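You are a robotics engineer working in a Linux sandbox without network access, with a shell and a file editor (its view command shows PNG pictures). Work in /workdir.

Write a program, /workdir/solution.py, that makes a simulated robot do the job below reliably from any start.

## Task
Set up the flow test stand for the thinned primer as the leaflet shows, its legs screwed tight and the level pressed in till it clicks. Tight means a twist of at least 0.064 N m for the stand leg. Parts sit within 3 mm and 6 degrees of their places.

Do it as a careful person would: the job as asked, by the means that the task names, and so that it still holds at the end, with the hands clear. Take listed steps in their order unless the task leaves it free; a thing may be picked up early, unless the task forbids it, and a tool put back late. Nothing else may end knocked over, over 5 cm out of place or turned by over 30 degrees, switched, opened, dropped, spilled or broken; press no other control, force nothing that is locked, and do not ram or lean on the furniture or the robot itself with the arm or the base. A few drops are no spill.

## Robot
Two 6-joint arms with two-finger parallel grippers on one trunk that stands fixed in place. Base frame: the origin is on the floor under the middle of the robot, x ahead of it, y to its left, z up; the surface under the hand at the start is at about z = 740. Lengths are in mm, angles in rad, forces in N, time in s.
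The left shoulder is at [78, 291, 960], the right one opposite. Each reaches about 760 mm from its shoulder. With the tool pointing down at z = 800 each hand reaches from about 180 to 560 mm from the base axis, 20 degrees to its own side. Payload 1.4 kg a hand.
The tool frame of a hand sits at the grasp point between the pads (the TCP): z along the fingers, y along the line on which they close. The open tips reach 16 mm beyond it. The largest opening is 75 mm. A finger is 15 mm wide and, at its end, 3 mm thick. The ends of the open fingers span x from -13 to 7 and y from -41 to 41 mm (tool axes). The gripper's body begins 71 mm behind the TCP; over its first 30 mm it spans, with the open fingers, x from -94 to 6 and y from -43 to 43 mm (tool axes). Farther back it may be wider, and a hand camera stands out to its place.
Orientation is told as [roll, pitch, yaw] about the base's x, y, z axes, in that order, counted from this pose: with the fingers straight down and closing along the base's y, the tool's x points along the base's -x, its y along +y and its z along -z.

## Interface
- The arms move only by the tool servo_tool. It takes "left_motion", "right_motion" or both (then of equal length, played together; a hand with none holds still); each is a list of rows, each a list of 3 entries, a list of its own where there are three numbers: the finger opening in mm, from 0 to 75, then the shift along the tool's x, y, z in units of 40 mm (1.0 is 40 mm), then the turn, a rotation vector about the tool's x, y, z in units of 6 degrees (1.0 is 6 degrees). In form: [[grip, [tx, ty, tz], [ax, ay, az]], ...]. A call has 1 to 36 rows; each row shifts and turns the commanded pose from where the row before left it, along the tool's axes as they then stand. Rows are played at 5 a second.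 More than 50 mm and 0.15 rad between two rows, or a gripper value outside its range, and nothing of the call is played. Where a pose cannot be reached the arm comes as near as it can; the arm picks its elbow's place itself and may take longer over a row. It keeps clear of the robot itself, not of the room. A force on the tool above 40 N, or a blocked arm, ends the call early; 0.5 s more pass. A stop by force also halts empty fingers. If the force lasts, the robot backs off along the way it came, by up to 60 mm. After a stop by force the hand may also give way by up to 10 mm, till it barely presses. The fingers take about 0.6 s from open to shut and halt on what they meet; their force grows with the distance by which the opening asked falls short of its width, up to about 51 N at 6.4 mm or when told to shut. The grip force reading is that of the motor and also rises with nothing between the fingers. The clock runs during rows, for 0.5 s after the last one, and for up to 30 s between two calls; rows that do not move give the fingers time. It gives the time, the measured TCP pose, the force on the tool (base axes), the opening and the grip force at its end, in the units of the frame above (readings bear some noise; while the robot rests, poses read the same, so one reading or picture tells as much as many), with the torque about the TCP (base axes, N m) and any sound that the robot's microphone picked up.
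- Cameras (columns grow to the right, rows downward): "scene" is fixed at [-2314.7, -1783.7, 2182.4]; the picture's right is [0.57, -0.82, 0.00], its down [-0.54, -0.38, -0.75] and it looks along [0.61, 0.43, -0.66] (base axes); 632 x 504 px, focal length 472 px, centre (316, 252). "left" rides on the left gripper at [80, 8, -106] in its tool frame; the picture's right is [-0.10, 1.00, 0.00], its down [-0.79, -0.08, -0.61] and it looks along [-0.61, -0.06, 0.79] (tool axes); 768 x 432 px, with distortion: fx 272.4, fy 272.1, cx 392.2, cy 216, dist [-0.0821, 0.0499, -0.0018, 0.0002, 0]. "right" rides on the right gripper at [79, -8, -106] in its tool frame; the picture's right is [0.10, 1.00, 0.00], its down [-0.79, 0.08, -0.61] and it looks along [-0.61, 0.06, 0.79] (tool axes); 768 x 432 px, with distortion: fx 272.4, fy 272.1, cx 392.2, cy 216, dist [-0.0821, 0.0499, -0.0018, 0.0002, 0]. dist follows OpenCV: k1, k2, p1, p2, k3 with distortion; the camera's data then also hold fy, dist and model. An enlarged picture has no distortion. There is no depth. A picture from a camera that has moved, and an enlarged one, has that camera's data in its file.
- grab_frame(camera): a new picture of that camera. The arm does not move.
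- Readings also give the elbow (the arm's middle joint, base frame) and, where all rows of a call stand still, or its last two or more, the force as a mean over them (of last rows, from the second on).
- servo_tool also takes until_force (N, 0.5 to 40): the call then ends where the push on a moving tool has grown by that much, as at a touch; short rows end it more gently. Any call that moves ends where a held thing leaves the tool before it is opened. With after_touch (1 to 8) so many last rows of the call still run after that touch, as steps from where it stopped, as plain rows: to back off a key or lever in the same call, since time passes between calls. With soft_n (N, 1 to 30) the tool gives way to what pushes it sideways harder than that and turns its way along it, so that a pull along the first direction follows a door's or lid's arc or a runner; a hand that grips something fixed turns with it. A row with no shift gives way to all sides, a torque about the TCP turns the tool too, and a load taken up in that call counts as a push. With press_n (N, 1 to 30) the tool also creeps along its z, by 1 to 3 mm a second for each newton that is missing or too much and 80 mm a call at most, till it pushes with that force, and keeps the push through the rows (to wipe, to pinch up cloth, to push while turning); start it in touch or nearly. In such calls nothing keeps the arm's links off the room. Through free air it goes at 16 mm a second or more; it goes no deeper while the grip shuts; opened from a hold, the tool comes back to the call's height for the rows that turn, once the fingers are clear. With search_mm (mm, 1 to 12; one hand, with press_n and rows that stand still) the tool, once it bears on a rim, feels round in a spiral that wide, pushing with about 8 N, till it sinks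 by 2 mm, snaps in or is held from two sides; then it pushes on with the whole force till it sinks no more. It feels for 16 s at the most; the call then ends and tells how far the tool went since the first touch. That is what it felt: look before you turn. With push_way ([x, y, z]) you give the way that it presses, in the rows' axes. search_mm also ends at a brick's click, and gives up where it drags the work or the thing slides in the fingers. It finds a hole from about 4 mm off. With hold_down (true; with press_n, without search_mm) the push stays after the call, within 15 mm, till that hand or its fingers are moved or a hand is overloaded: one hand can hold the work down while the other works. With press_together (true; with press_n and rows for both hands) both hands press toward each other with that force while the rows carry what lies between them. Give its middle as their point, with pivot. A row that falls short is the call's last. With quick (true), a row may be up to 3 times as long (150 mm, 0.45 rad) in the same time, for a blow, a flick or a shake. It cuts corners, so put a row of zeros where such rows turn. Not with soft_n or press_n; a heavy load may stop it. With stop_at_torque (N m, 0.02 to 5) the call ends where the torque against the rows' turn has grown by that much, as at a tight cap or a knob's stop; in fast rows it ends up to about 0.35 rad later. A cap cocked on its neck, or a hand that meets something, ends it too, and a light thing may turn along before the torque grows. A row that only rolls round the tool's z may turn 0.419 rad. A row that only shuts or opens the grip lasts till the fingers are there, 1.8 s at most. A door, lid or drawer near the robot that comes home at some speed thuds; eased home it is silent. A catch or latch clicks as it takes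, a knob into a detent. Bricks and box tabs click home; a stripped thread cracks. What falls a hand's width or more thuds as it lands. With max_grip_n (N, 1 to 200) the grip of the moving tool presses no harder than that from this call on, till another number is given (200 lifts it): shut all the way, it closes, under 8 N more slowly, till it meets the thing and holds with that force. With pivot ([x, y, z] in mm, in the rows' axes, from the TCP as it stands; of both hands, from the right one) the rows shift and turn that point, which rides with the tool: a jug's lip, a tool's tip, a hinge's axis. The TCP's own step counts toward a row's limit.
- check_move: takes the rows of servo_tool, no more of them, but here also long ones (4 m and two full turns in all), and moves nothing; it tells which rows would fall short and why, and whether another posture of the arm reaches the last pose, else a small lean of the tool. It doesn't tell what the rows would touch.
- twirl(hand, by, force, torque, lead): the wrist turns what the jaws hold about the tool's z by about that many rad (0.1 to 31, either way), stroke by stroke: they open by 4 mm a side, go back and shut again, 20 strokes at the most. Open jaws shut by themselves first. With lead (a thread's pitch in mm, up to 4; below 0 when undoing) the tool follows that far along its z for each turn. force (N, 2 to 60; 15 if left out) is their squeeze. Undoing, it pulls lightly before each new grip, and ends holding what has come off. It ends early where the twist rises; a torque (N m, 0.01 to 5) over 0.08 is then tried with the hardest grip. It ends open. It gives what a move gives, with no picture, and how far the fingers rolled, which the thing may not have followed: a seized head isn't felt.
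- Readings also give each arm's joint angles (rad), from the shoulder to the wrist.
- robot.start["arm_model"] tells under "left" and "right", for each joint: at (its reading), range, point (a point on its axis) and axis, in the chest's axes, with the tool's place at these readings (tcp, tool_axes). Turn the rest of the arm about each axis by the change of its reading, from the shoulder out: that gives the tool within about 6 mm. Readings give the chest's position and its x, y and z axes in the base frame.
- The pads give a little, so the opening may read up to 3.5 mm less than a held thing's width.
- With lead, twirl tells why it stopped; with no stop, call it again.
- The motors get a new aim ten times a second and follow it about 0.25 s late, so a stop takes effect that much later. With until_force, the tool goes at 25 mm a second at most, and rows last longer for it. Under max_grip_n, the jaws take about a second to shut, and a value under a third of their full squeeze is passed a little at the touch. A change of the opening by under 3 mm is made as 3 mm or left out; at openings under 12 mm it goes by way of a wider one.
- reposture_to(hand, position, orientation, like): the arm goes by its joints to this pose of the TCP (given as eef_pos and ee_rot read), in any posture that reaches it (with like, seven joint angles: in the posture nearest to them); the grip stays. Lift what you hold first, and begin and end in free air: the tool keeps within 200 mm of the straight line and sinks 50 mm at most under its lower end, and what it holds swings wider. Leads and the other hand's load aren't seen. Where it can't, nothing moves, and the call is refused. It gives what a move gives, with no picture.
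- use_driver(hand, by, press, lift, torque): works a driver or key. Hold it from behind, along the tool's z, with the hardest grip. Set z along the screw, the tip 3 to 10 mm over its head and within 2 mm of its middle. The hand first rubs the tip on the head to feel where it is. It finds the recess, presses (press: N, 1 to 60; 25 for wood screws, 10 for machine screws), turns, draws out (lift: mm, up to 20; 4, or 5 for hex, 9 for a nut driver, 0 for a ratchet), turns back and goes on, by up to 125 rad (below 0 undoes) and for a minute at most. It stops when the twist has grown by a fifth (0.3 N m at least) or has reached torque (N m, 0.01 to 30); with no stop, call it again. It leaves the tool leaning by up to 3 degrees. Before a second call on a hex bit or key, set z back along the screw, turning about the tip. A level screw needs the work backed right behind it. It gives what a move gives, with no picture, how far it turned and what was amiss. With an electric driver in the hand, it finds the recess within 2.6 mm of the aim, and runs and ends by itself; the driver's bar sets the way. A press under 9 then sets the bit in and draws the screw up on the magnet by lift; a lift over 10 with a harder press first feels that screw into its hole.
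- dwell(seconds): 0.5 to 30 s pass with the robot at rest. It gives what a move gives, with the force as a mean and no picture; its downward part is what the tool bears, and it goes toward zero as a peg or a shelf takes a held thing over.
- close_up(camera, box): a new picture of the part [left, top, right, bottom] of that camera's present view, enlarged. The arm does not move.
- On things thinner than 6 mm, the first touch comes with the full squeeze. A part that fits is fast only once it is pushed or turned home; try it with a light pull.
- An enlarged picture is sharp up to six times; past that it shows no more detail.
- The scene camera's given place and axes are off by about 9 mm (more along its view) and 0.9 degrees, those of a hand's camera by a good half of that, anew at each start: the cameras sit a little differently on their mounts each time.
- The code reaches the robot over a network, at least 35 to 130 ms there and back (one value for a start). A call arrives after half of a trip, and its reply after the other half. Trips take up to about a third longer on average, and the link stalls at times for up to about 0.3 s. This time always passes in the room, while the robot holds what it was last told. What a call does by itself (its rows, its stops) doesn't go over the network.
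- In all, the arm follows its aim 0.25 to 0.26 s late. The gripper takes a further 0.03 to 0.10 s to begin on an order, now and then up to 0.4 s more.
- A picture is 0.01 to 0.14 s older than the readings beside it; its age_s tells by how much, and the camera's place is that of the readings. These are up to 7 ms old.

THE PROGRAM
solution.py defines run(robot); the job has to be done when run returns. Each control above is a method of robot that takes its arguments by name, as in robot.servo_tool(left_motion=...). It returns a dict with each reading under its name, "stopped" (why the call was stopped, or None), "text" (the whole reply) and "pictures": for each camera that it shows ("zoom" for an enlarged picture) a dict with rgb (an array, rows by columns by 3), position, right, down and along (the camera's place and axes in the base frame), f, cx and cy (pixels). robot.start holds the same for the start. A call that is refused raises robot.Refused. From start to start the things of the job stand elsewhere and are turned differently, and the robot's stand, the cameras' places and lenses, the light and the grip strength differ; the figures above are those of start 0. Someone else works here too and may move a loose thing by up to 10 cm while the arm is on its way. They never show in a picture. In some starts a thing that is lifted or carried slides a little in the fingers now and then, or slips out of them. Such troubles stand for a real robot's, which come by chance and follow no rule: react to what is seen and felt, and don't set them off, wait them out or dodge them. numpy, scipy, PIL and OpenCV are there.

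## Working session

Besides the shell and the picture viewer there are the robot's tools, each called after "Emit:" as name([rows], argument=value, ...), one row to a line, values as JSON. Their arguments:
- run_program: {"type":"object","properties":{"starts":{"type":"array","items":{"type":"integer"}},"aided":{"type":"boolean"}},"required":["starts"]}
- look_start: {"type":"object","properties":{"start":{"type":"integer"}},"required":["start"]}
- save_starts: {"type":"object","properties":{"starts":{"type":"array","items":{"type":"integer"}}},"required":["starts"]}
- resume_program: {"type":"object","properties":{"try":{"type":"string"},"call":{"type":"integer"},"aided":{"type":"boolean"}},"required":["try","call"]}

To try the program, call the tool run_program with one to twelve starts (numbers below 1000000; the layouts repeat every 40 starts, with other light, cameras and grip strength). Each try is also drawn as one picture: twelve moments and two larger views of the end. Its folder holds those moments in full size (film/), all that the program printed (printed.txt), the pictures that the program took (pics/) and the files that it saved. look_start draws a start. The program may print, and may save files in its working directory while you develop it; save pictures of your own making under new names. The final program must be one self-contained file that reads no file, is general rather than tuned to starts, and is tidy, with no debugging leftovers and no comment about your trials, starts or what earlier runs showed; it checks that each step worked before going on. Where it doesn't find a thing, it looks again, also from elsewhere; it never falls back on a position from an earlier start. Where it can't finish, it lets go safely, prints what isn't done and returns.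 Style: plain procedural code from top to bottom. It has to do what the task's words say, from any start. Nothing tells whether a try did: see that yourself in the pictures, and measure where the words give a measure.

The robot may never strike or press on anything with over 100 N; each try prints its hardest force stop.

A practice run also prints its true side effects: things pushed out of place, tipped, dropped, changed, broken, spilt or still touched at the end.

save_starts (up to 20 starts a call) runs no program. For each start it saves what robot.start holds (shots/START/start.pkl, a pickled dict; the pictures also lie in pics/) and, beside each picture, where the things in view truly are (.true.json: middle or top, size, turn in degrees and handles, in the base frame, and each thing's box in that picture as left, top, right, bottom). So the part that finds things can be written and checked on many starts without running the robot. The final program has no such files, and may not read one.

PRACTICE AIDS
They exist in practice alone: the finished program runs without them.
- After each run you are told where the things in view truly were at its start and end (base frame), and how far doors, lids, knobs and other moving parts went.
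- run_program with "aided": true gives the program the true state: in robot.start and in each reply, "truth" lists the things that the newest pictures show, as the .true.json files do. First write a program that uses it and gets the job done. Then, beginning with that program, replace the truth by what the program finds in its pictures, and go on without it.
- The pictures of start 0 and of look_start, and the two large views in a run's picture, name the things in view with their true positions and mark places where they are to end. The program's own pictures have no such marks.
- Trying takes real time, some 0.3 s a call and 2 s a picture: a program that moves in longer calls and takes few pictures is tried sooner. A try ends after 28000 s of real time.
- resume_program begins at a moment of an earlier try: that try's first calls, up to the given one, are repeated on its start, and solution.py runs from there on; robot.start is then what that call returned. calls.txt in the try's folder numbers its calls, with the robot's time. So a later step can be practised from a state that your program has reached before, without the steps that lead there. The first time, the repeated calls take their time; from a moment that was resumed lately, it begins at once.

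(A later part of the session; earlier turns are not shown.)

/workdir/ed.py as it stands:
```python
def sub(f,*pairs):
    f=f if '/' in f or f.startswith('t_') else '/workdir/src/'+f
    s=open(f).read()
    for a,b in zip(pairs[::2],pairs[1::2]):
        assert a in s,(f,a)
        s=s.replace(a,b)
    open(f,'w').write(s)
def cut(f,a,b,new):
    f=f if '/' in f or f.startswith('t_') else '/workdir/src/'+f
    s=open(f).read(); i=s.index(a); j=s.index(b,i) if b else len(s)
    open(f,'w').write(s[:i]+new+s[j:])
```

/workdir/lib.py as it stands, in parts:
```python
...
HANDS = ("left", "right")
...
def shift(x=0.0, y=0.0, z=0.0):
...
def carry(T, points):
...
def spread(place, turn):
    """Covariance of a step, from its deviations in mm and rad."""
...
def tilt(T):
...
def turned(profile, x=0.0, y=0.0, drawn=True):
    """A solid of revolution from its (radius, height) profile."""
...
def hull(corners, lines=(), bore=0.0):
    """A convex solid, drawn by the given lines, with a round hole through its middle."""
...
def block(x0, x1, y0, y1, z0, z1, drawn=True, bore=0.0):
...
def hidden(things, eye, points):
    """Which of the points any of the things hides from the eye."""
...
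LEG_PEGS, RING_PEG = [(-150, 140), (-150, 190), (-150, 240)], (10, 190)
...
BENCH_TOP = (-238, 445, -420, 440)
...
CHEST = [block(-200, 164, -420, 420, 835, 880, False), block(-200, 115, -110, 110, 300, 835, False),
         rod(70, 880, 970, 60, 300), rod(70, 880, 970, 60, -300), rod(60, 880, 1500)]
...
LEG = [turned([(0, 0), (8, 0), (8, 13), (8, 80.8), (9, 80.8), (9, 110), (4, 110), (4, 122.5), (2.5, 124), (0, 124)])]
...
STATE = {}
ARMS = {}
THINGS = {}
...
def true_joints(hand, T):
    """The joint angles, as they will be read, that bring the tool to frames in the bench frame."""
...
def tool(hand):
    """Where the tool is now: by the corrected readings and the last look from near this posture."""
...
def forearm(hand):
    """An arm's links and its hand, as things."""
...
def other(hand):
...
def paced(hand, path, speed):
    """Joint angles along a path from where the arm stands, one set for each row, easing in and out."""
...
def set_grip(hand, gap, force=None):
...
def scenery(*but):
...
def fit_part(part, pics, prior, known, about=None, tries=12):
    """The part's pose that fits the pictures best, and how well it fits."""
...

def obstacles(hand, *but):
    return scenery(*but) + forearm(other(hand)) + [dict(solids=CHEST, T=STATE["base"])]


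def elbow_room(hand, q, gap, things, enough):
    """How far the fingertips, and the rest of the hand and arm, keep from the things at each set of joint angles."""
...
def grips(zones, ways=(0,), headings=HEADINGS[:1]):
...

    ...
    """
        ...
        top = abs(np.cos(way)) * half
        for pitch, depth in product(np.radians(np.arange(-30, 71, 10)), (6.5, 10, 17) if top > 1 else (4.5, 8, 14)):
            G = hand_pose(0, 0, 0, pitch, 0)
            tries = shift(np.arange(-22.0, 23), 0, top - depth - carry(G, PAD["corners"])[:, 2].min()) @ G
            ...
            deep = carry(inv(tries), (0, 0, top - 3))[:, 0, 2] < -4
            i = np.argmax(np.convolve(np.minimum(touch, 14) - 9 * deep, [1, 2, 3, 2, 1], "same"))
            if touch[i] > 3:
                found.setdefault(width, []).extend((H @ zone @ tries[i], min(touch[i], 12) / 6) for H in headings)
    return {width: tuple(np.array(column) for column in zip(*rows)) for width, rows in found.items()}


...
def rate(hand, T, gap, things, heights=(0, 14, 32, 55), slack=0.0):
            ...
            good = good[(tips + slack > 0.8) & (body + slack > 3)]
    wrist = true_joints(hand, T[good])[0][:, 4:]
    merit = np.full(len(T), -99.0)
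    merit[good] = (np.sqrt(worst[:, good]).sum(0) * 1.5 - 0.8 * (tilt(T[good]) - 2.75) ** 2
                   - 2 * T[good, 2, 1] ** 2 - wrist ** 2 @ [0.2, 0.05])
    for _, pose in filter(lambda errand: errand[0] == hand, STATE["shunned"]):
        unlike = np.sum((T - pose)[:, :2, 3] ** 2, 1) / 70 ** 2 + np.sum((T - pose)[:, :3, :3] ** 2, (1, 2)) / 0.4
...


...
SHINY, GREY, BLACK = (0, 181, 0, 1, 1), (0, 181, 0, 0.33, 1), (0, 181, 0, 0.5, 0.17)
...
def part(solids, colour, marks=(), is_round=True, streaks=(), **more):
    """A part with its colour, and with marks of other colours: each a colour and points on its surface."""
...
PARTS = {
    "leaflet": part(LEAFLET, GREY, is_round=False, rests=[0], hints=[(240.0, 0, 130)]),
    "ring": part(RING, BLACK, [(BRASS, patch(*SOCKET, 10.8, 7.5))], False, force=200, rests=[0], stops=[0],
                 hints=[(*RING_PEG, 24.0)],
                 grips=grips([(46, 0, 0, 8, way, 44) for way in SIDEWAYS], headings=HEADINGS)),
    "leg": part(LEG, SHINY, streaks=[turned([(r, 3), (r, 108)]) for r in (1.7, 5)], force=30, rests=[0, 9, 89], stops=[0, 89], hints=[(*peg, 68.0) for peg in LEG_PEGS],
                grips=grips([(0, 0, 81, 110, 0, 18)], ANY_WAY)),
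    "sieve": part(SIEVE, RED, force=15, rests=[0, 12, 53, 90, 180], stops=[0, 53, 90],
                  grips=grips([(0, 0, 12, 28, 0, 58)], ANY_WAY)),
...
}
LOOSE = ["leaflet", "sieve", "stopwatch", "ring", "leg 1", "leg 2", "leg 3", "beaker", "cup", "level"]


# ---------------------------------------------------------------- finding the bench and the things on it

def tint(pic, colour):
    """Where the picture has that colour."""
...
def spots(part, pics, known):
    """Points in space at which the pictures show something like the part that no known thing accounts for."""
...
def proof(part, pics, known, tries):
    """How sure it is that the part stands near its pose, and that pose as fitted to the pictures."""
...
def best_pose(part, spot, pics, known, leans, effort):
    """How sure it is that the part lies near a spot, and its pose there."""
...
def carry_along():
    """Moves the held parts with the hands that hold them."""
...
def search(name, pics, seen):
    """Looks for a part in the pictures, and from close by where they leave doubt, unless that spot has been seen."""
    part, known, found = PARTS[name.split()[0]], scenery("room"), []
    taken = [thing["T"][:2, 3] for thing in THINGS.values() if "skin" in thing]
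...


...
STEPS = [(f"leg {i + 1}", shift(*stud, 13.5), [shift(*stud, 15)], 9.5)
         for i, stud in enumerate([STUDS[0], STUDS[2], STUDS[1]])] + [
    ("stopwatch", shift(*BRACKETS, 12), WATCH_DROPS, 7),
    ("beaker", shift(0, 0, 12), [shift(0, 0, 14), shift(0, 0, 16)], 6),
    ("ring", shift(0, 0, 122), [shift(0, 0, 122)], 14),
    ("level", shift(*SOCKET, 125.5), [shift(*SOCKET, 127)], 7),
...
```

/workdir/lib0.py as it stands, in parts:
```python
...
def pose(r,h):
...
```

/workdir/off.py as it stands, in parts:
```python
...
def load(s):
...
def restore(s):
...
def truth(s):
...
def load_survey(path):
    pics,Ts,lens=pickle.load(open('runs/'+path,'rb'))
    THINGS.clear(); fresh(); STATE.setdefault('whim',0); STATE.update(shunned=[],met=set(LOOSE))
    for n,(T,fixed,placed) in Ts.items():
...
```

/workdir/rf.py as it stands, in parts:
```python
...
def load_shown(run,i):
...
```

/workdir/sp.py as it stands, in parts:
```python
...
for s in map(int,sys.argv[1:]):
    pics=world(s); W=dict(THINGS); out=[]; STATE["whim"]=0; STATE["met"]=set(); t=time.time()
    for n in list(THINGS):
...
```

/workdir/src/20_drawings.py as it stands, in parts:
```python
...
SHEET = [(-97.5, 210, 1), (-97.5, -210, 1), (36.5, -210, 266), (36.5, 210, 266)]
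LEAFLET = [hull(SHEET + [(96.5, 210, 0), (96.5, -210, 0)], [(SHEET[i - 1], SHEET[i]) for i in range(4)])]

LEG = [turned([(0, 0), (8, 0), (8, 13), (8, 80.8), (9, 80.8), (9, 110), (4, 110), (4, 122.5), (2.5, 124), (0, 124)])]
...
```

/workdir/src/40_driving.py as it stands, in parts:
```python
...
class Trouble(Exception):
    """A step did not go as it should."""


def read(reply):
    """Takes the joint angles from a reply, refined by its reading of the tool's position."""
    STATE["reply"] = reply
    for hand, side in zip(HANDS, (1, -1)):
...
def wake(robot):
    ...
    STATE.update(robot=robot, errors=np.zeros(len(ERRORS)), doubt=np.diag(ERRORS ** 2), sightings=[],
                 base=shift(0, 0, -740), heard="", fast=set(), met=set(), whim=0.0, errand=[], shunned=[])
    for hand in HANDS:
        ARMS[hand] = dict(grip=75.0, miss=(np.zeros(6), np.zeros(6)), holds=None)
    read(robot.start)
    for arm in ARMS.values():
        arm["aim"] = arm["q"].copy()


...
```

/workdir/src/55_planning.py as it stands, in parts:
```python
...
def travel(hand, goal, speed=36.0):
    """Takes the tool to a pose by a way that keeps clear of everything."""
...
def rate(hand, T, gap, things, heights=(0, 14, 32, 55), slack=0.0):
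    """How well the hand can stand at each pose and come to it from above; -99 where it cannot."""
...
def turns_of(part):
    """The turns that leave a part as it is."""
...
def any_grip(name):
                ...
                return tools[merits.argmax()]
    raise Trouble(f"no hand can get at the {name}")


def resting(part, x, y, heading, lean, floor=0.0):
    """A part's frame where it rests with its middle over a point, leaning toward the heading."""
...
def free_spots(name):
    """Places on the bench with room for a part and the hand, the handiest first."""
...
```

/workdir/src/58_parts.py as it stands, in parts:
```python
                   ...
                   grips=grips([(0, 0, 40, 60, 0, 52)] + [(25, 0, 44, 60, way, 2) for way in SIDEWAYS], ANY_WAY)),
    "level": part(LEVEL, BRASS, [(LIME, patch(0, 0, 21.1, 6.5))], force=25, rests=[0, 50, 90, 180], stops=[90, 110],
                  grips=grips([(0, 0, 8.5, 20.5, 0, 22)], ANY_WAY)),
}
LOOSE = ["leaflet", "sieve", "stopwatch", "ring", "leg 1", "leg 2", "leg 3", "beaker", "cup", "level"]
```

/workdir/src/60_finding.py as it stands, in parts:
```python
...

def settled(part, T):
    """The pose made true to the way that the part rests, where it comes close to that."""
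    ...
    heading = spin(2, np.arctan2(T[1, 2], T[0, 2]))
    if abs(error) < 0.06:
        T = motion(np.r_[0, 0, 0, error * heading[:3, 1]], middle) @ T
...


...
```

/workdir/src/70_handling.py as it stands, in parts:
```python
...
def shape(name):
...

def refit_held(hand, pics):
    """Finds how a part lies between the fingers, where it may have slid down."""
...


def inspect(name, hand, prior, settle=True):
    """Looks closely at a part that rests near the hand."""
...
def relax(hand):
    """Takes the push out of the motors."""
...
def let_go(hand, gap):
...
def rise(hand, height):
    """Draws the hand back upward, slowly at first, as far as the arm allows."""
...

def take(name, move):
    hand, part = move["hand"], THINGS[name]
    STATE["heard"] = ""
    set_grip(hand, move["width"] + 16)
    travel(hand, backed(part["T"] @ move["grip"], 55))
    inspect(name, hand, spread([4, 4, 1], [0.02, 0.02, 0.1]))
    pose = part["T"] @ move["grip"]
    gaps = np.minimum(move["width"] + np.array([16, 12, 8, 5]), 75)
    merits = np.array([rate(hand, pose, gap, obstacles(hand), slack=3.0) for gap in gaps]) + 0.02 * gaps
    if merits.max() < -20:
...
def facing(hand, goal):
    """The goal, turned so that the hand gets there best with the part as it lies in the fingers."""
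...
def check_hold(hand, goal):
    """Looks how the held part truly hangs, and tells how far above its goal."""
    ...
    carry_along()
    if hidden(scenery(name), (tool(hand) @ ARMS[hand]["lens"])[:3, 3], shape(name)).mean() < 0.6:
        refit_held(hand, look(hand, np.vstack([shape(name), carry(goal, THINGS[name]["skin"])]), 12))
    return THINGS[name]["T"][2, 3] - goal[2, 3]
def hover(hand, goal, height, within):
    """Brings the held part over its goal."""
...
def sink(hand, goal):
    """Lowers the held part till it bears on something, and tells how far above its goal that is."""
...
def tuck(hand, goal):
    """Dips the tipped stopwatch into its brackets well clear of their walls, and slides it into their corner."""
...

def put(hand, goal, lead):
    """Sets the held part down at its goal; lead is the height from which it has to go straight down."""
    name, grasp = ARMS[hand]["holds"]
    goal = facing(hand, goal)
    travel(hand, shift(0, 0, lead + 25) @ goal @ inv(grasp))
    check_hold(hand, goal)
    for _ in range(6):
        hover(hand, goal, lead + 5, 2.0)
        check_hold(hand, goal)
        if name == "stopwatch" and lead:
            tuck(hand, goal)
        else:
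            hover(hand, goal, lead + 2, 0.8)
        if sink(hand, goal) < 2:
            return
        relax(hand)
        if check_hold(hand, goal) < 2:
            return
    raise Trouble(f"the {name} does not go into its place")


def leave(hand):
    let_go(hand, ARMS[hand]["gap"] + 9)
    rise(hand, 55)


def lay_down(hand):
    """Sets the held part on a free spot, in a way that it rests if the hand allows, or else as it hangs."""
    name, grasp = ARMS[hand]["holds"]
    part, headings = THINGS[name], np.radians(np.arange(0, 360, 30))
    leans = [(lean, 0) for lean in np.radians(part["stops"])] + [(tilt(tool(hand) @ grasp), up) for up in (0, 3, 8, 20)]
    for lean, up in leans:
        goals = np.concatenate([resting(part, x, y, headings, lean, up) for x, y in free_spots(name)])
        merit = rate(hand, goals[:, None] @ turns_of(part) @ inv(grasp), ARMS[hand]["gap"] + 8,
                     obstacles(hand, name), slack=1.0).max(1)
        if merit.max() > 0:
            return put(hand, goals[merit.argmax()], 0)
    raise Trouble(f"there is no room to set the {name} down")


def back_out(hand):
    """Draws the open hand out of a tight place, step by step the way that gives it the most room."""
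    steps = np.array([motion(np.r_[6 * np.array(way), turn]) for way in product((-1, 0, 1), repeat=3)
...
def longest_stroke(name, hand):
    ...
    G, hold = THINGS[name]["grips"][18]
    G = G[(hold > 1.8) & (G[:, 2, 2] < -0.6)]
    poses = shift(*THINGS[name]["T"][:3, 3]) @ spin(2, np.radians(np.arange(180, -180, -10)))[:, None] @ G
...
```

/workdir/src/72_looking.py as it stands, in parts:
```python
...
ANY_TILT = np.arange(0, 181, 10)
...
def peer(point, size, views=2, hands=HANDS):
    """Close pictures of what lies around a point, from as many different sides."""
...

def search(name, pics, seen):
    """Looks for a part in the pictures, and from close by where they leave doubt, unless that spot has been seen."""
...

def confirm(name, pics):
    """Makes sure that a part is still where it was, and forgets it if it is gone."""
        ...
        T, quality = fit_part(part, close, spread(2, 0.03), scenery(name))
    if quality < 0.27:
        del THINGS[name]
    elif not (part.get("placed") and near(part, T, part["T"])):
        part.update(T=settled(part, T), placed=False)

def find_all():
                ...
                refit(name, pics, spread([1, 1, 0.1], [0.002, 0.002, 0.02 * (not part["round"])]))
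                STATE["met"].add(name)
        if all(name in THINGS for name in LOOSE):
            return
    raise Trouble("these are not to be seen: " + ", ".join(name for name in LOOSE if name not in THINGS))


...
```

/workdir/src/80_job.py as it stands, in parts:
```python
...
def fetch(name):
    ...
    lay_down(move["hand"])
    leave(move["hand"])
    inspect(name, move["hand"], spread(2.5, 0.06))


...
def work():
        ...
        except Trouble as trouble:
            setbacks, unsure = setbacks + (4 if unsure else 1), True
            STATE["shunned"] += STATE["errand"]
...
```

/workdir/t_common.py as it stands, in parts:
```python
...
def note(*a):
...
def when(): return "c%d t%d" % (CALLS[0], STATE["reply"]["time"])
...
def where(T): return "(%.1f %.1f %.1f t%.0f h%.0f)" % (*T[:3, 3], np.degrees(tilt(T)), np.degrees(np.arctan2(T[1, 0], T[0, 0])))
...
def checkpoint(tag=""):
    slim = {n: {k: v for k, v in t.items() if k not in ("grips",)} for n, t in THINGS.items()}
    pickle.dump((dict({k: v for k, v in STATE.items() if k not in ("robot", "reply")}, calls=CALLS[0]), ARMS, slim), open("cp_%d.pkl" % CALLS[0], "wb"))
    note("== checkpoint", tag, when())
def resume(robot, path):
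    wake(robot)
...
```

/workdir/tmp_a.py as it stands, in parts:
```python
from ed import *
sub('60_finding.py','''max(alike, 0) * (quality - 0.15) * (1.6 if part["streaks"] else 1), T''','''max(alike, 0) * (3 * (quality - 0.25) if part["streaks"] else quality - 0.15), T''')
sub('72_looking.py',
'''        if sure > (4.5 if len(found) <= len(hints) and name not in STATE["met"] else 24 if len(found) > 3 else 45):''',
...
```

```bash
cd /workdir; python3 - <<'E'
from ed import *
# fog, rate penalties, deeper grips
sub('55_planning.py','''def obstacles(hand, *but):
    return scenery(*but) + forearm(other(hand)) + [dict(solids=CHEST, T=STATE["base"])]
''','''def obstacles(hand, *but):
    """What a hand has to keep clear of. A part that has not been found may stand anywhere on the bench."""
    unknown = [block(*BENCH_TOP, 0, 2 * kind(name)["middle"][2] - 12) for name in LOOSE[1:] if name not in THINGS]
    return scenery(*but) + forearm(other(hand)) + [dict(solids=CHEST, T=STATE["base"]), dict(solids=unknown, T=np.eye(4))]
''',
'''    wrist = true_joints(hand, T[good])[0][:, 4:]
''','''    q, eye = true_joints(hand, T[good])[0], carry(T[good], (80, 0, -106))[:, 0]
''',
'''                   - 2 * T[good, 2, 1] ** 2 - wrist ** 2 @ [0.2, 0.05])
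''','''                   - 2 * T[good, 2, 1] ** 2 - q ** 2 @ [0.3, 0, 0, 0, 0.2, 0.05] - 0.05 * np.maximum(35 - eye[:, 2], 0))
''',
'''        for pitch, depth in product(np.radians(np.arange(-30, 71, 10)), (6.5, 10, 17) if top > 1 else (4.5, 8, 14)):
''','''        depths = (6.5, 10, 17, 27) if top > 13 else (6.5, 10, 17) if top > 1 else (4.5, 8, 14)
        for pitch, depth in product(np.radians(np.arange(-30, 71, 10)), depths):
''',
'''np.minimum(touch, 14) - 9 * deep''','''np.minimum(touch, max(14, depth - 3)) - 9 * deep''',
'''                found.setdefault(width, []).extend((H @ zone @ tries[i], min(touch[i], 12) / 6) for H in headings)
''','''                hold = np.interp(touch[i], (0, 12, 17, 24), (0, 2, 2, 2.6))
                found.setdefault(width, []).extend((H @ zone @ tries[i], hold) for H in headings)
''')
sub('58_parts.py','''LOOSE = ["leaflet", "sieve", "stopwatch", "ring", "leg 1", "leg 2", "leg 3", "beaker", "cup", "level"]
''','''LOOSE = ["leaflet", "sieve", "stopwatch", "ring", "leg 1", "leg 2", "leg 3", "beaker", "cup", "level"]


def kind(name):
    return PARTS[name.split()[0]]
''',
'''    "leg": part(LEG, SHINY, streaks=[turned([(r, 3), (r, 108)]) for r in (1.7, 5)], force=30, rests=[0, 9, 89], stops=[0, 89], hints=[(*peg, 68.0) for peg in LEG_PEGS],
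''','''    "leg": part(LEG, SHINY, streaks=[turned([(r, 3), (r, 108)]) for r in (1.7, 5)], force=30,
                rests=[0, 9, 89], stops=[0, 89], hints=[(*peg, 68.0) for peg in LEG_PEGS],
''')
sub('72_looking.py','PARTS[name.split()[0]]','kind(name)')
E
python3 build.py t_common.py; python3 - <<'E'
from lib import *
np.set_printoptions(precision=2,suppress=True,linewidth=200)
G,h=PARTS['leg']['grips'][18]
for g,k in zip(G,h):
    if g[2,2]<-0.3 and abs(g[2,1])<.1 and k>1.5: print(g[:3,3],np.degrees(np.arctan2(g[0,2],-g[2,2])).round(),round(k,2))
E
```

```text
[  1.     0.   107.31] -30.0 2.0
[-2.    0.   97.31] -30.0 2.3
[  0.     0.   107.82] -20.0 2.0
[-1.    0.   97.82] -20.0 2.38
[  0.     0.   107.89] -10.0 2.0
[ 0.    0.   97.89] -10.0 2.53
[  0.    0.  114.5] 0.0 1.54
[ -1.    0.  107.5] 0.0 2.0
[ 0.   0.  97.5] 0.0 2.6
[ -2.     0.   108.23] 10.0 2.0
[-2.    0.   98.23] 10.0 2.6
[ -3.     0.   108.51] 20.0 2.0
[-4.    0.   98.51] 20.0 2.59
[ -5.     0.   108.31] 30.0 2.0
[-8.    0.   98.31] 30.0 2.28
[ -6.     0.   107.64] 40.0 2.0
[-7.    0.   97.64] 40.0 2.49
[ -7.     0.   106.53] 50.0 2.0
[-6.    0.   96.53] 50.0 2.52
[ -7.     0.   105.01] 60.0 2.0
[-5.    0.   95.01] 60.0 2.45
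[ -7.     0.   103.13] 70.0 2.0
[-3.    0.   93.13] 70.0 2.45
[-6.31  0.   85.5 ] 60.0 2.0
[-0.31  0.   84.5 ] 60.0 2.35
[-6.82  0.   89.5 ] 70.0 2.0
[-0.82  0.   77.5 ] 70.0 2.0
[ 7.51  0.   99.5 ] -70.0 1.71
[  1.51   0.   104.5 ] -70.0 2.0
[ 7.31  0.   98.5 ] -60.0 1.66
[  1.31   0.   104.5 ] -60.0 2.0
[  6.64   0.   106.5 ] -50.0 1.67
[  0.64   0.   105.5 ] -50.0 2.0
[ 5.53  0.   98.5 ] -40.0 1.68
[ -0.47   0.   104.5 ] -40.0 2.0
[ 4.01  0.   96.5 ] -30.0 1.91
[ -1.99   0.   104.5 ] -30.0 2.0
[  2.13   0.   106.5 ] -20.0 2.0
[ -3.87   0.   103.5 ] -20.0 2.0
```

```bash
cd /workdir; python3 - <<'E'
from ed import *
sub('20_drawings.py','''LEAFLET = [hull(SHEET + [(96.5, 210, 0), (96.5, -210, 0)], [(SHEET[i - 1], SHEET[i]) for i in range(4)])]
''','''LEAFLET = [hull(SHEET + [(96.5, 210, 0), (96.5, -210, 0)], [(SHEET[i - 1], SHEET[i]) for i in range(4)]),
           block(-113, -97, -212, 212, 0, 0.6, False)]
''')
sub('70_handling.py','G = G[(hold > 1.8) & (G[:, 2, 2] < -0.6)]','G = G[(hold == 2) & (G[:, 2, 2] < -0.6)]')
E
python3 build.py t_common.py
cat > ls2.py <<'E'
from lt import *
import copy
P=PARTS['leg']
TT=pickle.load(open('/tmp/legtruth.pkl','rb'))
for run in sys.argv[1:]:
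  s=int(run.split('start')[1])
  old=restore(s); 
  for n,T in pickle.load(open('/tmp/found%d.pkl'%s,'rb')).items(): THINGS[n]=dict(kind(n),T=T)
  oldknown=scenery('room'); oldlens={h:dict(lens=ARMS[h]['lens']) for h in HANDS}
  for f in sorted(glob.glob('runs/%s/survey_*.pkl'%run),key=lambda f:int(f.split('_')[-1][:-4]))[:2]:
    pics=load_survey(f[5:]); out=[]; t=time.time()
    for n in [n for n in THINGS if n.startswith('leg ') and n!='leg tray' and norm((THINGS[n]['T']-TT[run])[:2,3])<12 or n=={'043_start5':'leg 2','043_start18':'leg 1','041_start0':'leg 1'}.get(run)]: del THINGS[n]
    known=scenery('room')
    for spot in islice(spots(P,pics,known),24):
        sure,T=best_pose(P,spot,pics,known,P['rests'],4)
        was=proof(dict(P,T=T),old,oldknown,6)[0] if sure>5 else 0
        err=norm((T-TT[run])[:3,3])+norm(carry(T,(0,0,124))-carry(TT[run],(0,0,124))); dist=norm(carry(T,P['middle'])-carry(TT[run],P['middle']))
        if sure>5: out.append('%s%.0f/%.0f%s'%('*' if err<8 else '~' if dist<25 else '',sure,was,tuple(carry(T,P['middle'])[0].round().astype(int).tolist()) if sure>12 else ''))
    print(run,' '.join(out),'%.0fs'%(time.time()-t),flush=True)
E
(python3 ls2.py 043_start5  > /tmp/a1.txt 2>&1 &  python3 ls2.py 043_start18 041_start0 > /tmp/a2.txt 2>&1; wait); cat /tmp/a1.txt /tmp/a2.txt
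```

```text
043_start5 ~16/-0(-146, -48, 14) ~17/-0(-145, -48, 12) 7/0 5/5 ~14/-0(-145, -47, 12) 7/7 33s
043_start5 ~16/-0(-150, -46, 13) ~16/-0(-150, -46, 13) 10/-0 12/11 ~17/-0(-150, -46, 13) 32s
043_start18 ~15/-0(-92, 102, 16) 8/4 5/6 ~15/-0(-93, 102, 17) 8/5 9/9 ~13/-0(-106, 107, 18) ~15/-0(-93, 102, 17) 12/11(143, -203, 4) 36s
043_start18 ~18/-0(-92, 102, 16) ~18/-0(-92, 102, 16) 7/7 7/6 17/17(158, -71, 14) ~19/-0(-92, 102, 16) ~19/-0(-93, 102, 16) 12/11(143, -203, 4) 36s
041_start0 12/10 6/6 *48/-0(37, 16, 74) 6/6 6/6 12/10 11/11 *52/-0(37, 16, 74) 35s
041_start0 11/10 6/9 6/8 11/15 *54/-0(37, 16, 74) 6/0 6/5 *54/-0(37, 16, 74) 7/8 8/10 39s
```

```bash
cd /workdir; python3 - <<'E'
from ed import *
cut('72_looking.py','def search(name','def confirm(','''def doubt_of(part, T):
    """How much the first survey, before the part went missing, looked like the part at this pose as well."""
    return max(proof(dict(part, T=T), *STATE["first survey"], 6)[0], 0) if "first survey" in STATE else 0


def search(name, pics, seen):
    """Looks for a part in the pictures, and from close by where they leave doubt, unless that spot has been seen."""
    part, known, found = kind(name), scenery("room"), []
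    taken = [thing["T"][:2, 3] for thing in THINGS.values() if "skin" in thing]
    hints = [np.array(spot) for spot in part.get("hints", ()) if all(norm(place - spot[:2]) > 15 for place in taken)]
    for spot in chain(hints, islice(spots(part, pics, known), 30)):
        usual = len(found) < len(hints) and name not in STATE["lost"]
        sure, T = best_pose(part, spot, pics, known, [0] if usual else part["rests"], 4)
        found.append((sure - doubt_of(part, T), T, carry(T, part["middle"])[0]) if sure > 3 else (3, T, spot))
        sure, T, _ = max(found, key=lambda pose: pose[0])
        if name not in STATE["lost"] and sure > (4.5 if usual else 24 if len(found) > 3 else 45):
            return T
    if name in STATE["lost"]:
        found.append((12, None, STATE["lost"][name]))
    limit = len(seen) + 4
    for _, _, spot in sorted(found, key=lambda pose: -pose[0]):
        if len(seen) < limit and all(norm(spot - old) > part["size"] / 2 + 5 for old in seen):
            seen.append(spot)
            close = peer(spot, part["size"] + 10)
            sure, T = best_pose(part, spot, close, known, np.union1d(part["rests"], ANY_TILT), 16)
            if sure - doubt_of(part, T) > 11:
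                return T
    return None


''')
sub('72_looking.py','''    if quality < 0.27:
        del THINGS[name]
''','''    if quality < 0.27:
        STATE["lost"][name] = carry(part["T"], part["middle"])[0]
        del THINGS[name]
''','''                STATE["met"].add(name)
        if all(name in THINGS for name in LOOSE):
            return
    raise Trouble(''','''        if all(name in THINGS for name in LOOSE):
            STATE.setdefault("first survey", (pics, [dict(thing) for thing in scenery("room")]))
            return
    raise Impasse(''')
sub('40_driving.py','met=set()','lost={}','''    """A step did not go as it should."""
''','''    """A step did not go as it should."""


class Impasse(Trouble):
    """A step cannot even be begun."""
''')
sub('55_planning.py','raise Trouble(f"no hand can get at the {name}")','raise Impasse(f"no hand can get at the {name}")')
sub('80_job.py','setbacks + (4 if unsure else 1), True','setbacks + (4 if isinstance(trouble, Impasse) else 1), True')
# put
cut('70_handling.py','def put(hand','def leave(','''def put(hand, goal, lead):
    """Sets the held part down at its goal; lead is the height from which it has to go straight down."""
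    name, grasp = ARMS[hand]["holds"]
    goal = facing(hand, goal)
    travel(hand, shift(0, 0, lead + 25) @ goal @ inv(grasp))
    for attempt in range(6):
        for height, within in ((lead + 25, 8.0), (lead + 5, 2.0))[attempt % 2:]:
            hover(hand, goal, height, within)
            check_hold(hand, goal)
        if name == "stopwatch" and lead:
            tuck(hand, goal)
        else:
            hover(hand, goal, lead + 2, 0.8)
        if sink(hand, goal) < 2:
            return
        relax(hand)
        if check_hold(hand, goal) < 2:
            return
    raise Trouble(f"the {name} does not go into its place")


''')
cut('70_handling.py','def lay_down(hand','def back_out(','''def lay_down(hand):
    """Sets the held part on a free spot, in a way that it rests if the hand allows, or else as it hangs."""
    name, grasp = ARMS[hand]["holds"]
    part, headings = THINGS[name], np.radians(np.arange(0, 360, 30))
    hanging = [tilt(tool(hand) @ grasp)]
    for leans, up in [(np.radians(part["stops"]), 0)] + [(hanging, up) for up in (0, 3, 8, 20)]:
        goals = np.array([np.concatenate([resting(part, x, y, headings, lean, up) for x, y in free_spots(name)])
                          for lean in leans])
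        merit = rate(hand, goals[:, :, None] @ turns_of(part) @ inv(grasp), ARMS[hand]["gap"] + 8,
                     obstacles(hand, name), slack=1.0).max(2) - 0.6 * np.arange(len(leans))[:, None]
        if merit.max() > -2:
            return put(hand, goals.reshape(-1, 4, 4)[merit.argmax()], 0)
    raise Trouble(f"there is no room to set the {name} down")


''')
sub('60_finding.py','def settled(part, T):','def settled(part, T, within=0.06):','if abs(error) < 0.06:','if abs(error) < within:')
sub('70_handling.py','''def leave(hand):
    let_go(hand, ARMS[hand]["gap"] + 9)
    rise(hand, 55)
''','''def leave(hand, place=None):
    """Lets go of the held part, and sees that it stays: in its place, or else as it comes to rest."""
    name, _ = ARMS[hand]["holds"]
    let_go(hand, ARMS[hand]["gap"] + 9)
    rise(hand, 55)
    THINGS[name]["T"] = settled(THINGS[name], THINGS[name]["T"], 0.45) if place is None else place
    inspect(name, hand, spread(2.5, 0.06), place is None)
''')
sub('80_job.py','''    leave(move["hand"])
    inspect(name, move["hand"], spread(2.5, 0.06))
''','''    leave(move["hand"])
''','''    hand, part = move["hand"], THINGS[name]
    take(name, move)
    put(hand, move["goal"], lead if move["final"] else 0)
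    leave(hand)
    if move["final"]:
        part["T"] = place
    inspect(name, hand, spread(2.5, 0.06), not move["final"])
''','''    take(name, move)
    put(move["hand"], move["goal"], lead if move["final"] else 0)
    leave(move["hand"], place if move["final"] else None)
''')
sub('t_common.py','''if k not in ("robot", "reply")}, calls''','''if k not in ("robot", "reply", "first survey")}, calls''',
'''    note("== checkpoint", tag, when())
''','''    if "first survey" in STATE and not os.path.exists("first.pkl"):
        pics, known = STATE["first survey"]
        pickle.dump(([{k: v for k, v in pic.items() if isinstance(k, str) and k not in ("tones", "plain")} for pic in pics], [{k: v for k, v in t.items() if k != "grips"} for t in known]), open("first.pkl", "wb"))
    note("== checkpoint", tag, when())
''','''    read(robot.start)
def feel''','''    first = "/workdir/runs/" + path.split("/")[0] + "/first.pkl"
    if os.path.exists(first):
        STATE["first survey"] = pickle.load(open(first, "rb"))
        for pic in STATE["first survey"][0]: pic["tones"] = cv2.GaussianBlur(np.sqrt(pic["rgb"].astype(np.float32) + 4), (0, 0), 0.8)
    read(robot.start)
def feel''')
E
sed -i 's/met=set()/lost={}/; s/met=set(LOOSE)/lost={n:np.zeros(3) for n in LOOSE}/' off.py; sed -i 's/STATE\["met"\]=set()/STATE["lost"]={}/' sp.py
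cat > /tmp/h.py <<'E'
import sys; sys.path.insert(0,'/workdir')
from rf import *
for run,i,n in (('043_start12',39,'level'),('043_start12',40,'level')):
    pic=load_shown(run,i); P=THINGS[n]
    for dz in (0,10.5):
        pts=carry(shift(0,0,dz)@P['T'],P['skin']); print(i,dz,hidden(scenery(n),pic['cam'][:3,3],pts).mean())
E
python3 build.py t_common.py; python3 /tmp/h.py; python3 sheet.py 043_start12 39 40 41 42
```

```text
39 0 0.0
39 10.5 0.0
40 0 0.5584415584415584
40 10.5 0.2077922077922078
/workdir/runs/043_start12 4
```

View /workdir/v/a.png

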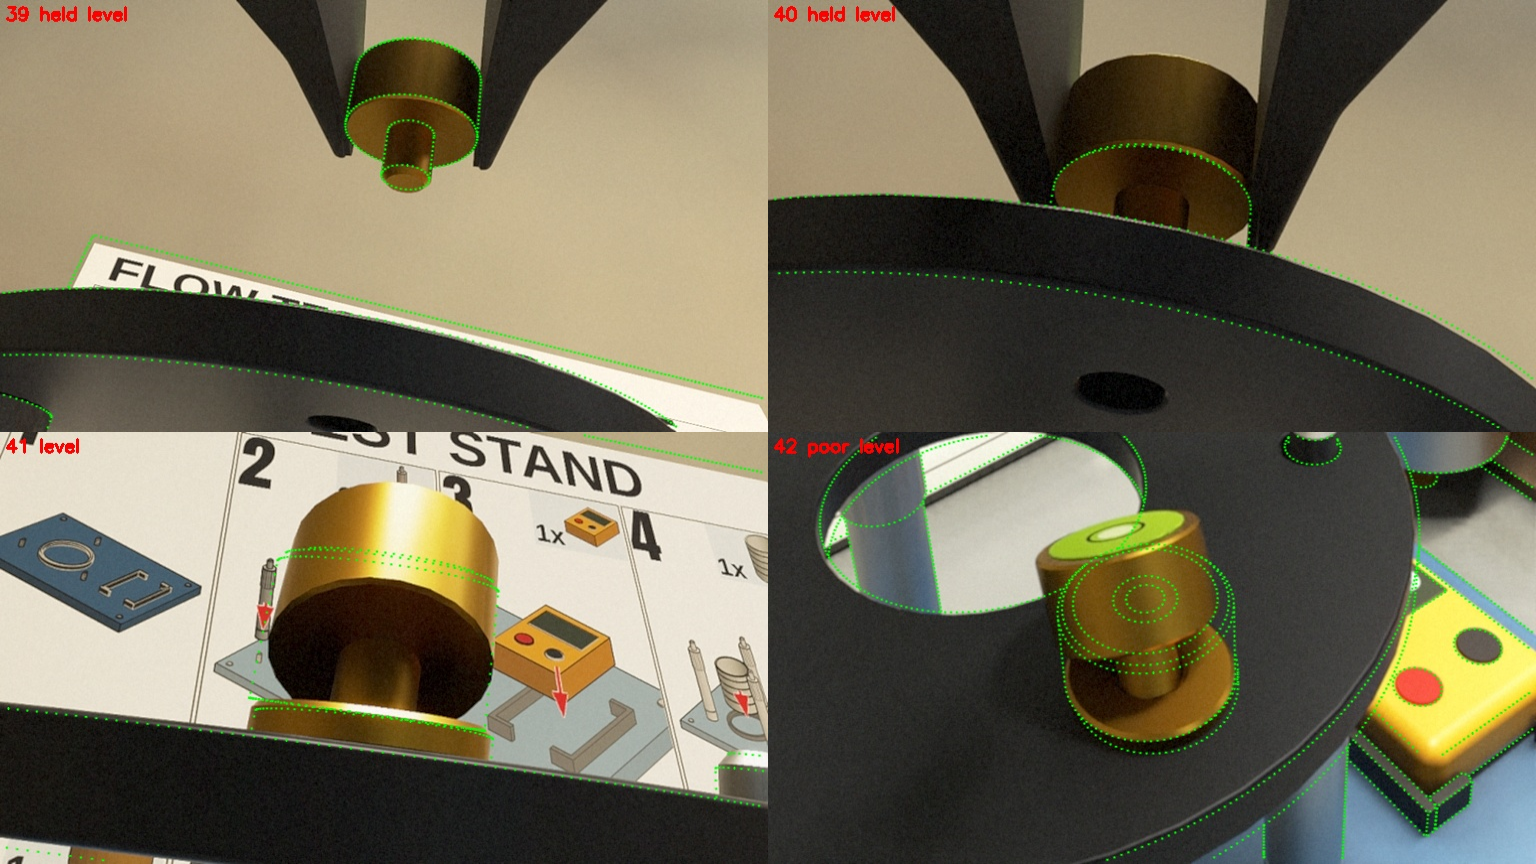

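```bash
cd /workdir; python3 - <<'E'
from ed import *
cut('70_handling.py','def refit_held(','def inspect(','''def in_sight(name, T, hand):
    """How much of a part at this pose the hand's camera sees past the other things."""
    eye = (tool(hand) @ ARMS[hand]["lens"])[:3, 3]
    return 1 - hidden(scenery(name), eye, carry(T, THINGS[name]["skin"])).mean()


def refit_held(hand, pics):
    """Finds how a part lies between the fingers, where it may have slid down."""
    name, _ = ARMS[hand]["holds"]
    part, T = THINGS[name], tool(hand)
    axes = np.kron(np.eye(2), T[:3, :3])
    prior = axes @ spread([2.5, 1, 2.5], [0.015, 0.07, 0.015]) @ axes.T
    fits = [fit_part(dict(part, T=shift(0, 0, -slide) @ part["T"]), pics, prior, scenery(name), T[:3, 3], 16)
            for slide in (0, 6, 12, 18)]
    merits = [quality * in_sight(name, pose, hand) ** 0.5 - 0.03 * (i > 0) for i, (pose, quality) in enumerate(fits)]
    part["T"], quality = fits[np.argmax(merits)]
    ARMS[hand]["holds"] = name, inv(T) @ part["T"]
    if quality < 0.2:
        raise Trouble(f"the {name} is not to be seen between the fingers")
    return quality


''')
sub('70_handling.py','''    if hidden(scenery(name), (tool(hand) @ ARMS[hand]["lens"])[:3, 3], shape(name)).mean() < 0.6:
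''','''    if in_sight(name, THINGS[name]["T"], hand) > 0.45:
''')
E
python3 build.py t_common.py
cat > /tmp/h.py <<'E'
import sys; sys.path.insert(0,'/workdir')
from rf import *
for run,i,n in (('043_start12',40,'level'),):
    pic=load_shown(run,i); P=THINGS[n]; T=pic['cam']@inv(ARMS[pic['hand']]['lens'])
    axes = np.kron(np.eye(2), T[:3, :3]); prior = axes @ spread([2.5, 1, 2.5], [0.015, 0.07, 0.015]) @ axes.T
    for s in (0,6,12,18):
        F,q=fit_part(dict(P,T=shift(0,0,10.5-s)@P['T']),[pic],prior,scenery(n),T[:3,3],16)
        print(s,F[:3,3],q,q*(1-hidden(scenery(n),pic['cam'][:3,3],carry(F,P['skin'])).mean())**.5)
E
python3 /tmp/h.py; (timeout 1500 python3 sp.py 0 1 2 3 4 5 6 7 8 9 44 48 > /tmp/a1.txt 2>&1 &  timeout 1500 python3 sp.py 10 11 12 13 14 15 16 17 18 19 54 57 > /tmp/a2.txt 2>&1; wait); cat /tmp/a1.txt /tmp/a2.txt
```

```text
0 [-47.85  -0.05 137.13] 0.47726566 0.4282631093859398
6 [-43.49  -0.93 128.87] 0.481226 0.3335835150097498
12 [-44.76  -0.61 127.09] 0.58308184 0.3874570902244871
18 [-44.38  -0.61 117.65] 0.0 0.0
0 17s leaflet 23 [242.  93. 133.] | sieve 70  t12 | stopwatch 98  | ring 104  | leg 1 58  | leg 2 53  | leg 3 43  | beaker 49  | cup 50  | level 81 
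1 24s leaflet 21 [264. -77. 133.] | sieve 58  t12 | stopwatch 87  | ring 89  | leg 1 59  | leg 2 59  | leg 3 54  | beaker 33,-0,0,0  | cup 0,-0,38,0  | level 77 
2 26s leaflet 24 [263.  -2. 133.] | sieve 81  | stopwatch 79  | ring 84  | leg 1 59  | leg 2 59  | leg 3 53  | beaker 28,14,12,0  | cup 58  | level 33,36,12,6 
3 31s leaflet 21 [ 242. -110.  133.] | sieve 81  | stopwatch 73  | ring 88  | leg 1 47  | leg 2 38  | leg 3 34  | beaker 8,60  | cup 45,-0,1,45  | level 70 
   peer [-156.  210.    9.]
   peer [ -70. -239.   16.]
   peer [ -93. -229.   28.]
   peer [ -64. -234.   28.]
4 54s leaflet 22 [214. -89. 133.] | sieve 58  | stopwatch 73  | ring 82  | leg 1 55  | leg 2 56  | leg 3 56  | beaker 41,10,-0,8  | cup 40,40,0,8  | level 4,0,3,2,0,0,0,1,0,0,5,0,0,0,1,-0,0,0,-0,0,0,0,3,0,0,3,0,0,0,0,0,0,0,0 NONE
5 20s leaflet 22 [ 219. -113.  133.] | sieve 59  | stopwatch 76  | ring 76  | leg 1 50  | leg 2 29  | leg 3 13 [ 1.  3. -6.] | beaker 10,34,-0,10  | cup 63  | level 72 [  67. -311.   11.]
6 25s leaflet 22 [292.  14. 133.] | sieve 66  | stopwatch 80  | ring 70  | leg 1 42  | leg 2 20  | leg 3 15  | beaker 37,10,10,-0  | cup 47  | level 36,35,9,0 
7 24s leaflet 22 [274. -91. 133.] | sieve 69  t12 | stopwatch 70  | ring 73  | leg 1 60  | leg 2 48  | leg 3 53  | beaker 43,17,16,-1  | cup 49  | level 64 
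8 25s leaflet 21 [ 231. -124.  133.] | sieve 66  | stopwatch 80  | ring 81  | leg 1 57  | leg 2 33  | leg 3 35  | beaker 3,49  | cup 44,44,0,1  t82 | level 73 
9 18s leaflet 18 [279.  34. 133.] | sieve 60  | stopwatch 81  | ring 79  | leg 1 44  | leg 2 13  | leg 3 25  | beaker 18,46  | cup 47  | level 77 
   peer [-156.  161.    9.]
   peer [-155.  206.    8.]
   peer [ -6. 248.  10.]
   peer [-68. 174.   8.]
44 59s leaflet 20 [214. -89. 133.] | sieve 66  | stopwatch 84  | ring 89  | leg 1 58  | leg 2 62  | leg 3 53  | beaker 43,11,-0,-0  | cup 41,-0,1,-0  | level 4,4,0,10,0,0,0,-0,0,0,4,0,2,0,2,0,6,3,5,5,3,2,0,5,-0,1,0,0,3,0,0,0,0,0 NONE
48 23s leaflet 23 [ 231. -124.  133.] | sieve 73  | stopwatch 90  | ring 78  | leg 1 59  | leg 2 38  | leg 3 40  | beaker 3,43,-0,0  | cup 41,41,0,0  t82 | level 75 
10 24s leaflet 20 [274.  46. 133.] | sieve 66  | stopwatch 76  | ring 78  | leg 1 60  | leg 2 26  | leg 3 18  | beaker 60  | cup 37,36,-0,-1  | level 41,13,42,0 
11 16s leaflet 26 [ 244. -102.  133.] | sieve 82  | stopwatch 89  | ring 89  | leg 1 41  | leg 2 21  | leg 3 29  | beaker 9,48  | cup 58  | level 84 
12 32s leaflet 21 [ 260. -109.  133.] | sieve 44,44,44,0  t12 | stopwatch 69  | ring 67  | leg 1 50  | leg 2 45  | leg 3 45  | beaker 27,13,5,-1  | cup 28,0,0,0  | level 36,36,0,0 
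13 27s leaflet 21 [238.  24. 133.] | sieve 64  | stopwatch 0,49  | ring 65  | leg 1 53  | leg 2 49  | leg 3 41  | beaker 8,51  | cup 56  | level 30,30,14,-0 [ 186. -253.   11.]
   peer [120.  49.   8.]
   peer [-69. 183.   9.]
   peer [ -64. -229.   28.]
   peer [ -81. -223.   28.]
14 52s leaflet 24 [ 273. -114.  133.] | sieve 64  | stopwatch 81  | ring 88  | leg 1 49  | leg 2 43  | leg 3 46  | beaker -0,47  | cup 35,6,-0,34  t82 | level 1,0,21,0,0,4,0,-0,0,0,1,0,5,0,1,0,0,0,0,0,0,-0,0,-0,0,0,6,0,0,0,0,0,0,0 NONE
15 20s leaflet 25 [284.  13. 133.] | sieve 80  | stopwatch 92  | ring 76  | leg 1 67  | leg 2 54  | leg 3 63  | beaker 42,13,-0,-1  | cup 65  | level 46 
16 27s leaflet 22 [253. -21. 133.] | sieve 47  | stopwatch 71  | ring 67  | leg 1 64  | leg 2 47  | leg 3 61  | beaker 27,0,0,0  | cup 25,5,0,-0  t43 | level 58 
17 35s leaflet 18 [283. -16. 133.] | sieve 66  | stopwatch 60  | ring 66  | leg 1 56  | leg 2 47  | leg 3 35  | beaker 32,3,4,-0  | cup 30,30,-0,1  t48 | level 36,36,3,2 
18 23s leaflet 20 [274. -64. 133.] | sieve 80  | stopwatch 83  | ring 75  | leg 1 36  | leg 2 22  | leg 3 32  | beaker 1,49  | cup 35,35,-0,35  t48 | level 56 
19 27s leaflet 21 [273. -82. 133.] | sieve 77  | stopwatch 70  | ring 72  | leg 1 52  | leg 2 49  | leg 3 52  | beaker 9,28,-1,10  | cup 60  | level 30,10,29,13  t4
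54 25s leaflet 24 [ 273. -114.  133.] | sieve 66  | stopwatch 90  | ring 95  | leg 1 57  | leg 2 46  | leg 3 39  | beaker 1,49  | cup 39,39,0,-0  t82 | level 27,0,0,0  t175
57 30s leaflet 22 [283. -16. 133.] | sieve 86  | stopwatch 74  | ring 92  | leg 1 62  | leg 2 69  | leg 3 64  | beaker 33,6,1,4  | cup 39,39,4,1  t48 | level 46 
```

```bash
cd /workdir; python3 - <<'E'
from off import *
for s in range(20):
    t=truth(s); print(s,t['origin'].round(),' '.join('%s %s t%d'%(k.split()[-1],t[k]['at'].round(),t[k]['tilt']) for k in ('bubble level','flow cup','catch beaker','paint sieve','stopwatch') if k in t))
E
grep -E "search level|peer" runs/041_start4/log.txt | head
```

```text
0 [480.   0. 740.] level [-210.  -86.   10.] t0 cup [  40. -171.   33.] t0 beaker [-113.  371.   30.] t0 sieve [ -74. -295.   18.] t13 stopwatch [-111.  -47.    9.] t0
1 [530.  50. 740.] level [-216. -175.   10.] t0 cup [  31. -163.   33.] t0 beaker [-121.   36.   30.] t0 sieve [-138. -183.   18.] t12 stopwatch [-115.  -64.    9.] t0
2 [580.   0. 740.] level [ -79. -235.   16.] t0 cup [-161. -327.   33.] t0 beaker [-122.   52.   30.] t0 sieve [  78. -314.   14.] t0 stopwatch [-165. -101.    9.] t0
3 [530. 100. 740.] level [-144. -159.   10.] t0 cup [-112.  -29.   33.] t0 beaker [-44. 319.  30.] t0 sieve [-202.  -76.   14.] t0 stopwatch [-118.   58.    9.] t0
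4 [580.   0. 740.] level [ -70. -238.   17.] t90 cup [ -77. -125.   33.] t0 beaker [-204.   54.   30.] t0 sieve [-98.  35.  14.] t0 stopwatch [-166. -149.    9.] t0
5 [480.  50. 740.] cup [-137.   18.   33.] t0 beaker [-228.  102.   30.] t0 sieve [-117. -350.   14.] t0 stopwatch [-190. -132.    9.] t0
6 [480. 100. 740.] level [-134.  101.   10.] t0 cup [-193. -294.   33.] t0 beaker [-108.  -20.   30.] t0 sieve [ -33. -346.   14.] t0 stopwatch [-197.  -87.    9.] t0
7 [530.   0. 740.] level [-209. -109.   10.] t0 cup [  20. -349.   33.] t0 beaker [-128.   -8.   30.] t0 sieve [-116. -304.   17.] t9 stopwatch [-128.  -97.    9.] t0
8 [530. 100. 740.] level [-169. -136.   10.] t0 cup [-179. -328.   26.] t82 beaker [-179.   27.   30.] t0 sieve [ -57. -350.   14.] t0 stopwatch [-131.  -63.    9.] t0
9 [480. 150. 740.] level [-105.    3.   10.] t0 cup [ 139. -256.   33.] t0 beaker [-206. -159.   30.] t0 sieve [-114. -168.   14.] t0 stopwatch [ -91. -342.    9.] t0
10 [480. 100. 740.] level [128. -88.  10.] t0 cup [  98. -342.   33.] t0 beaker [ 36. 359.  30.] t0 sieve [ -41. -363.   14.] t0 stopwatch [-167.  -66.    9.] t0
11 [430. 100. 740.] level [-207. -129.   10.] t0 cup [-147. -319.   33.] t0 beaker [-142. -151.   30.] t0 sieve [-183.   47.   14.] t0 stopwatch [-132.  -61.    9.] t0
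12 [530.   0. 740.] level [ -93. -340.   10.] t0 cup [  68. -177.   33.] t0 beaker [-112.   49.   30.] t0 sieve [ -78. -180.   17.] t11 stopwatch [-178. -142.    9.] t0
13 [530.  50. 740.] cup [-138. -104.   33.] t0 beaker [-183.  321.   30.] t0 sieve [-105. -309.   14.] t0 stopwatch [  92. -339.    9.] t0
14 [480.  50. 740.] level [122.  50.  10.] t180 cup [  15. -340.   26.] t83 beaker [-150.   42.   30.] t0 sieve [ -83. -360.   14.] t0 stopwatch [-125. -124.    9.] t0
15 [530.   0. 740.] level [110. -84.  10.] t0 cup [-171. -131.   33.] t0 beaker [-130.    5.   30.] t0 sieve [ -61. -345.   14.] t0 stopwatch [-157. -361.    9.] t0
16 [580. 150. 740.] level [-214. -295.   10.] t0 cup [ -36. -181.   27.] t43 beaker [-101.  -30.   30.] t0 sieve [ -36. -349.   14.] t0 stopwatch [-140. -135.    9.] t0
17 [580.   0. 740.] level [ -53. -158.   10.] t0 cup [107.  -1.  26.] t48 beaker [-153.   18.   30.] t0 sieve [-216. -313.   14.] t0 stopwatch [-136. -117.    9.] t0
18 [480. 150. 740.] level [-112.   53.   10.] t0 cup [ 118. -121.   26.] t48 beaker [-172.   55.   30.] t0 sieve [ -53. -344.   14.] t0 stopwatch [-149.  -40.    9.] t0
19 [580.  50. 740.] level [123. -27.  10.] t0 cup [-178.  -95.   33.] t0 beaker [-151.   13.   30.] t0 sieve [  51. -348.   14.] t0 stopwatch [-171. -357.    9.] t0
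  peer [ -87. -240. 28.] c30 t34
  peer [ -70. -234. 28.] c40 t81
 search level (-61.2 -233.6 17.4 t90 h30) 15s
 peer [ 0. -30. 70.] c856 t1418
```

```bash
cd /workdir; python3 - <<'E'
from ed import *
sub('58_parts.py','''stops=[90, 110],
''','''stops=[90, 110],
                  hollows=[(-70.0, -240, 17), (30.0, -240, 17), (0.0, 0, 22)],
''')
sub('72_looking.py','''    if name in STATE["lost"]:
        found.append((12, None, STATE["lost"][name]))
''','''    found += [(6, None, np.array(spot)) for spot in part.get("hollows", ())]
    found += [(12, None, STATE["lost"][name])] if name in STATE["lost"] else []
''')
E
cat > t_drop.py <<'E'

RND = np.random.default_rng(int(time.time() * 1000) % 100000)
DROPPED, MOVES = set(), [0]
_follow = follow
def follow(hand, path, speed, free=True):
    holds = ARMS[hand]["holds"]
    if not holds: MOVES[0] = 0
    if holds and holds[0].split()[0] in TO_DROP and holds[0] not in DROPPED:
        MOVES[0] += 1
        if MOVES[0] == 3 or MOVES[0] == 2 and RND.random() < 0.35:
            rows = paced(hand, path, speed)
            _follow(hand, [rows[RND.integers(len(rows))]] if MOVES[0] == 2 else rows[:1 + RND.integers(len(rows))], speed)
            carry_along(); DROPPED.add(holds[0]); note("DROP", holds[0], where(THINGS[holds[0]]["T"]), when())
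            ARMS[hand]["holds"] = None
            set_grip(hand, ARMS[hand]["gap"] + 4); set_grip(hand, 0)
            raise Trouble("dropped on purpose")
    return _follow(hand, path, speed, free)
E
cat > t_dleg.py <<'E'

TO_DROP = ["leg"]
STEPS[3:] = []
def fasten(name): STATE["fast"].add(name)
def review(): pass
def cut_off(): return []
E
python3 build.py t_common.py t_drop.py t_dleg.py
```

```text
(no output)
```

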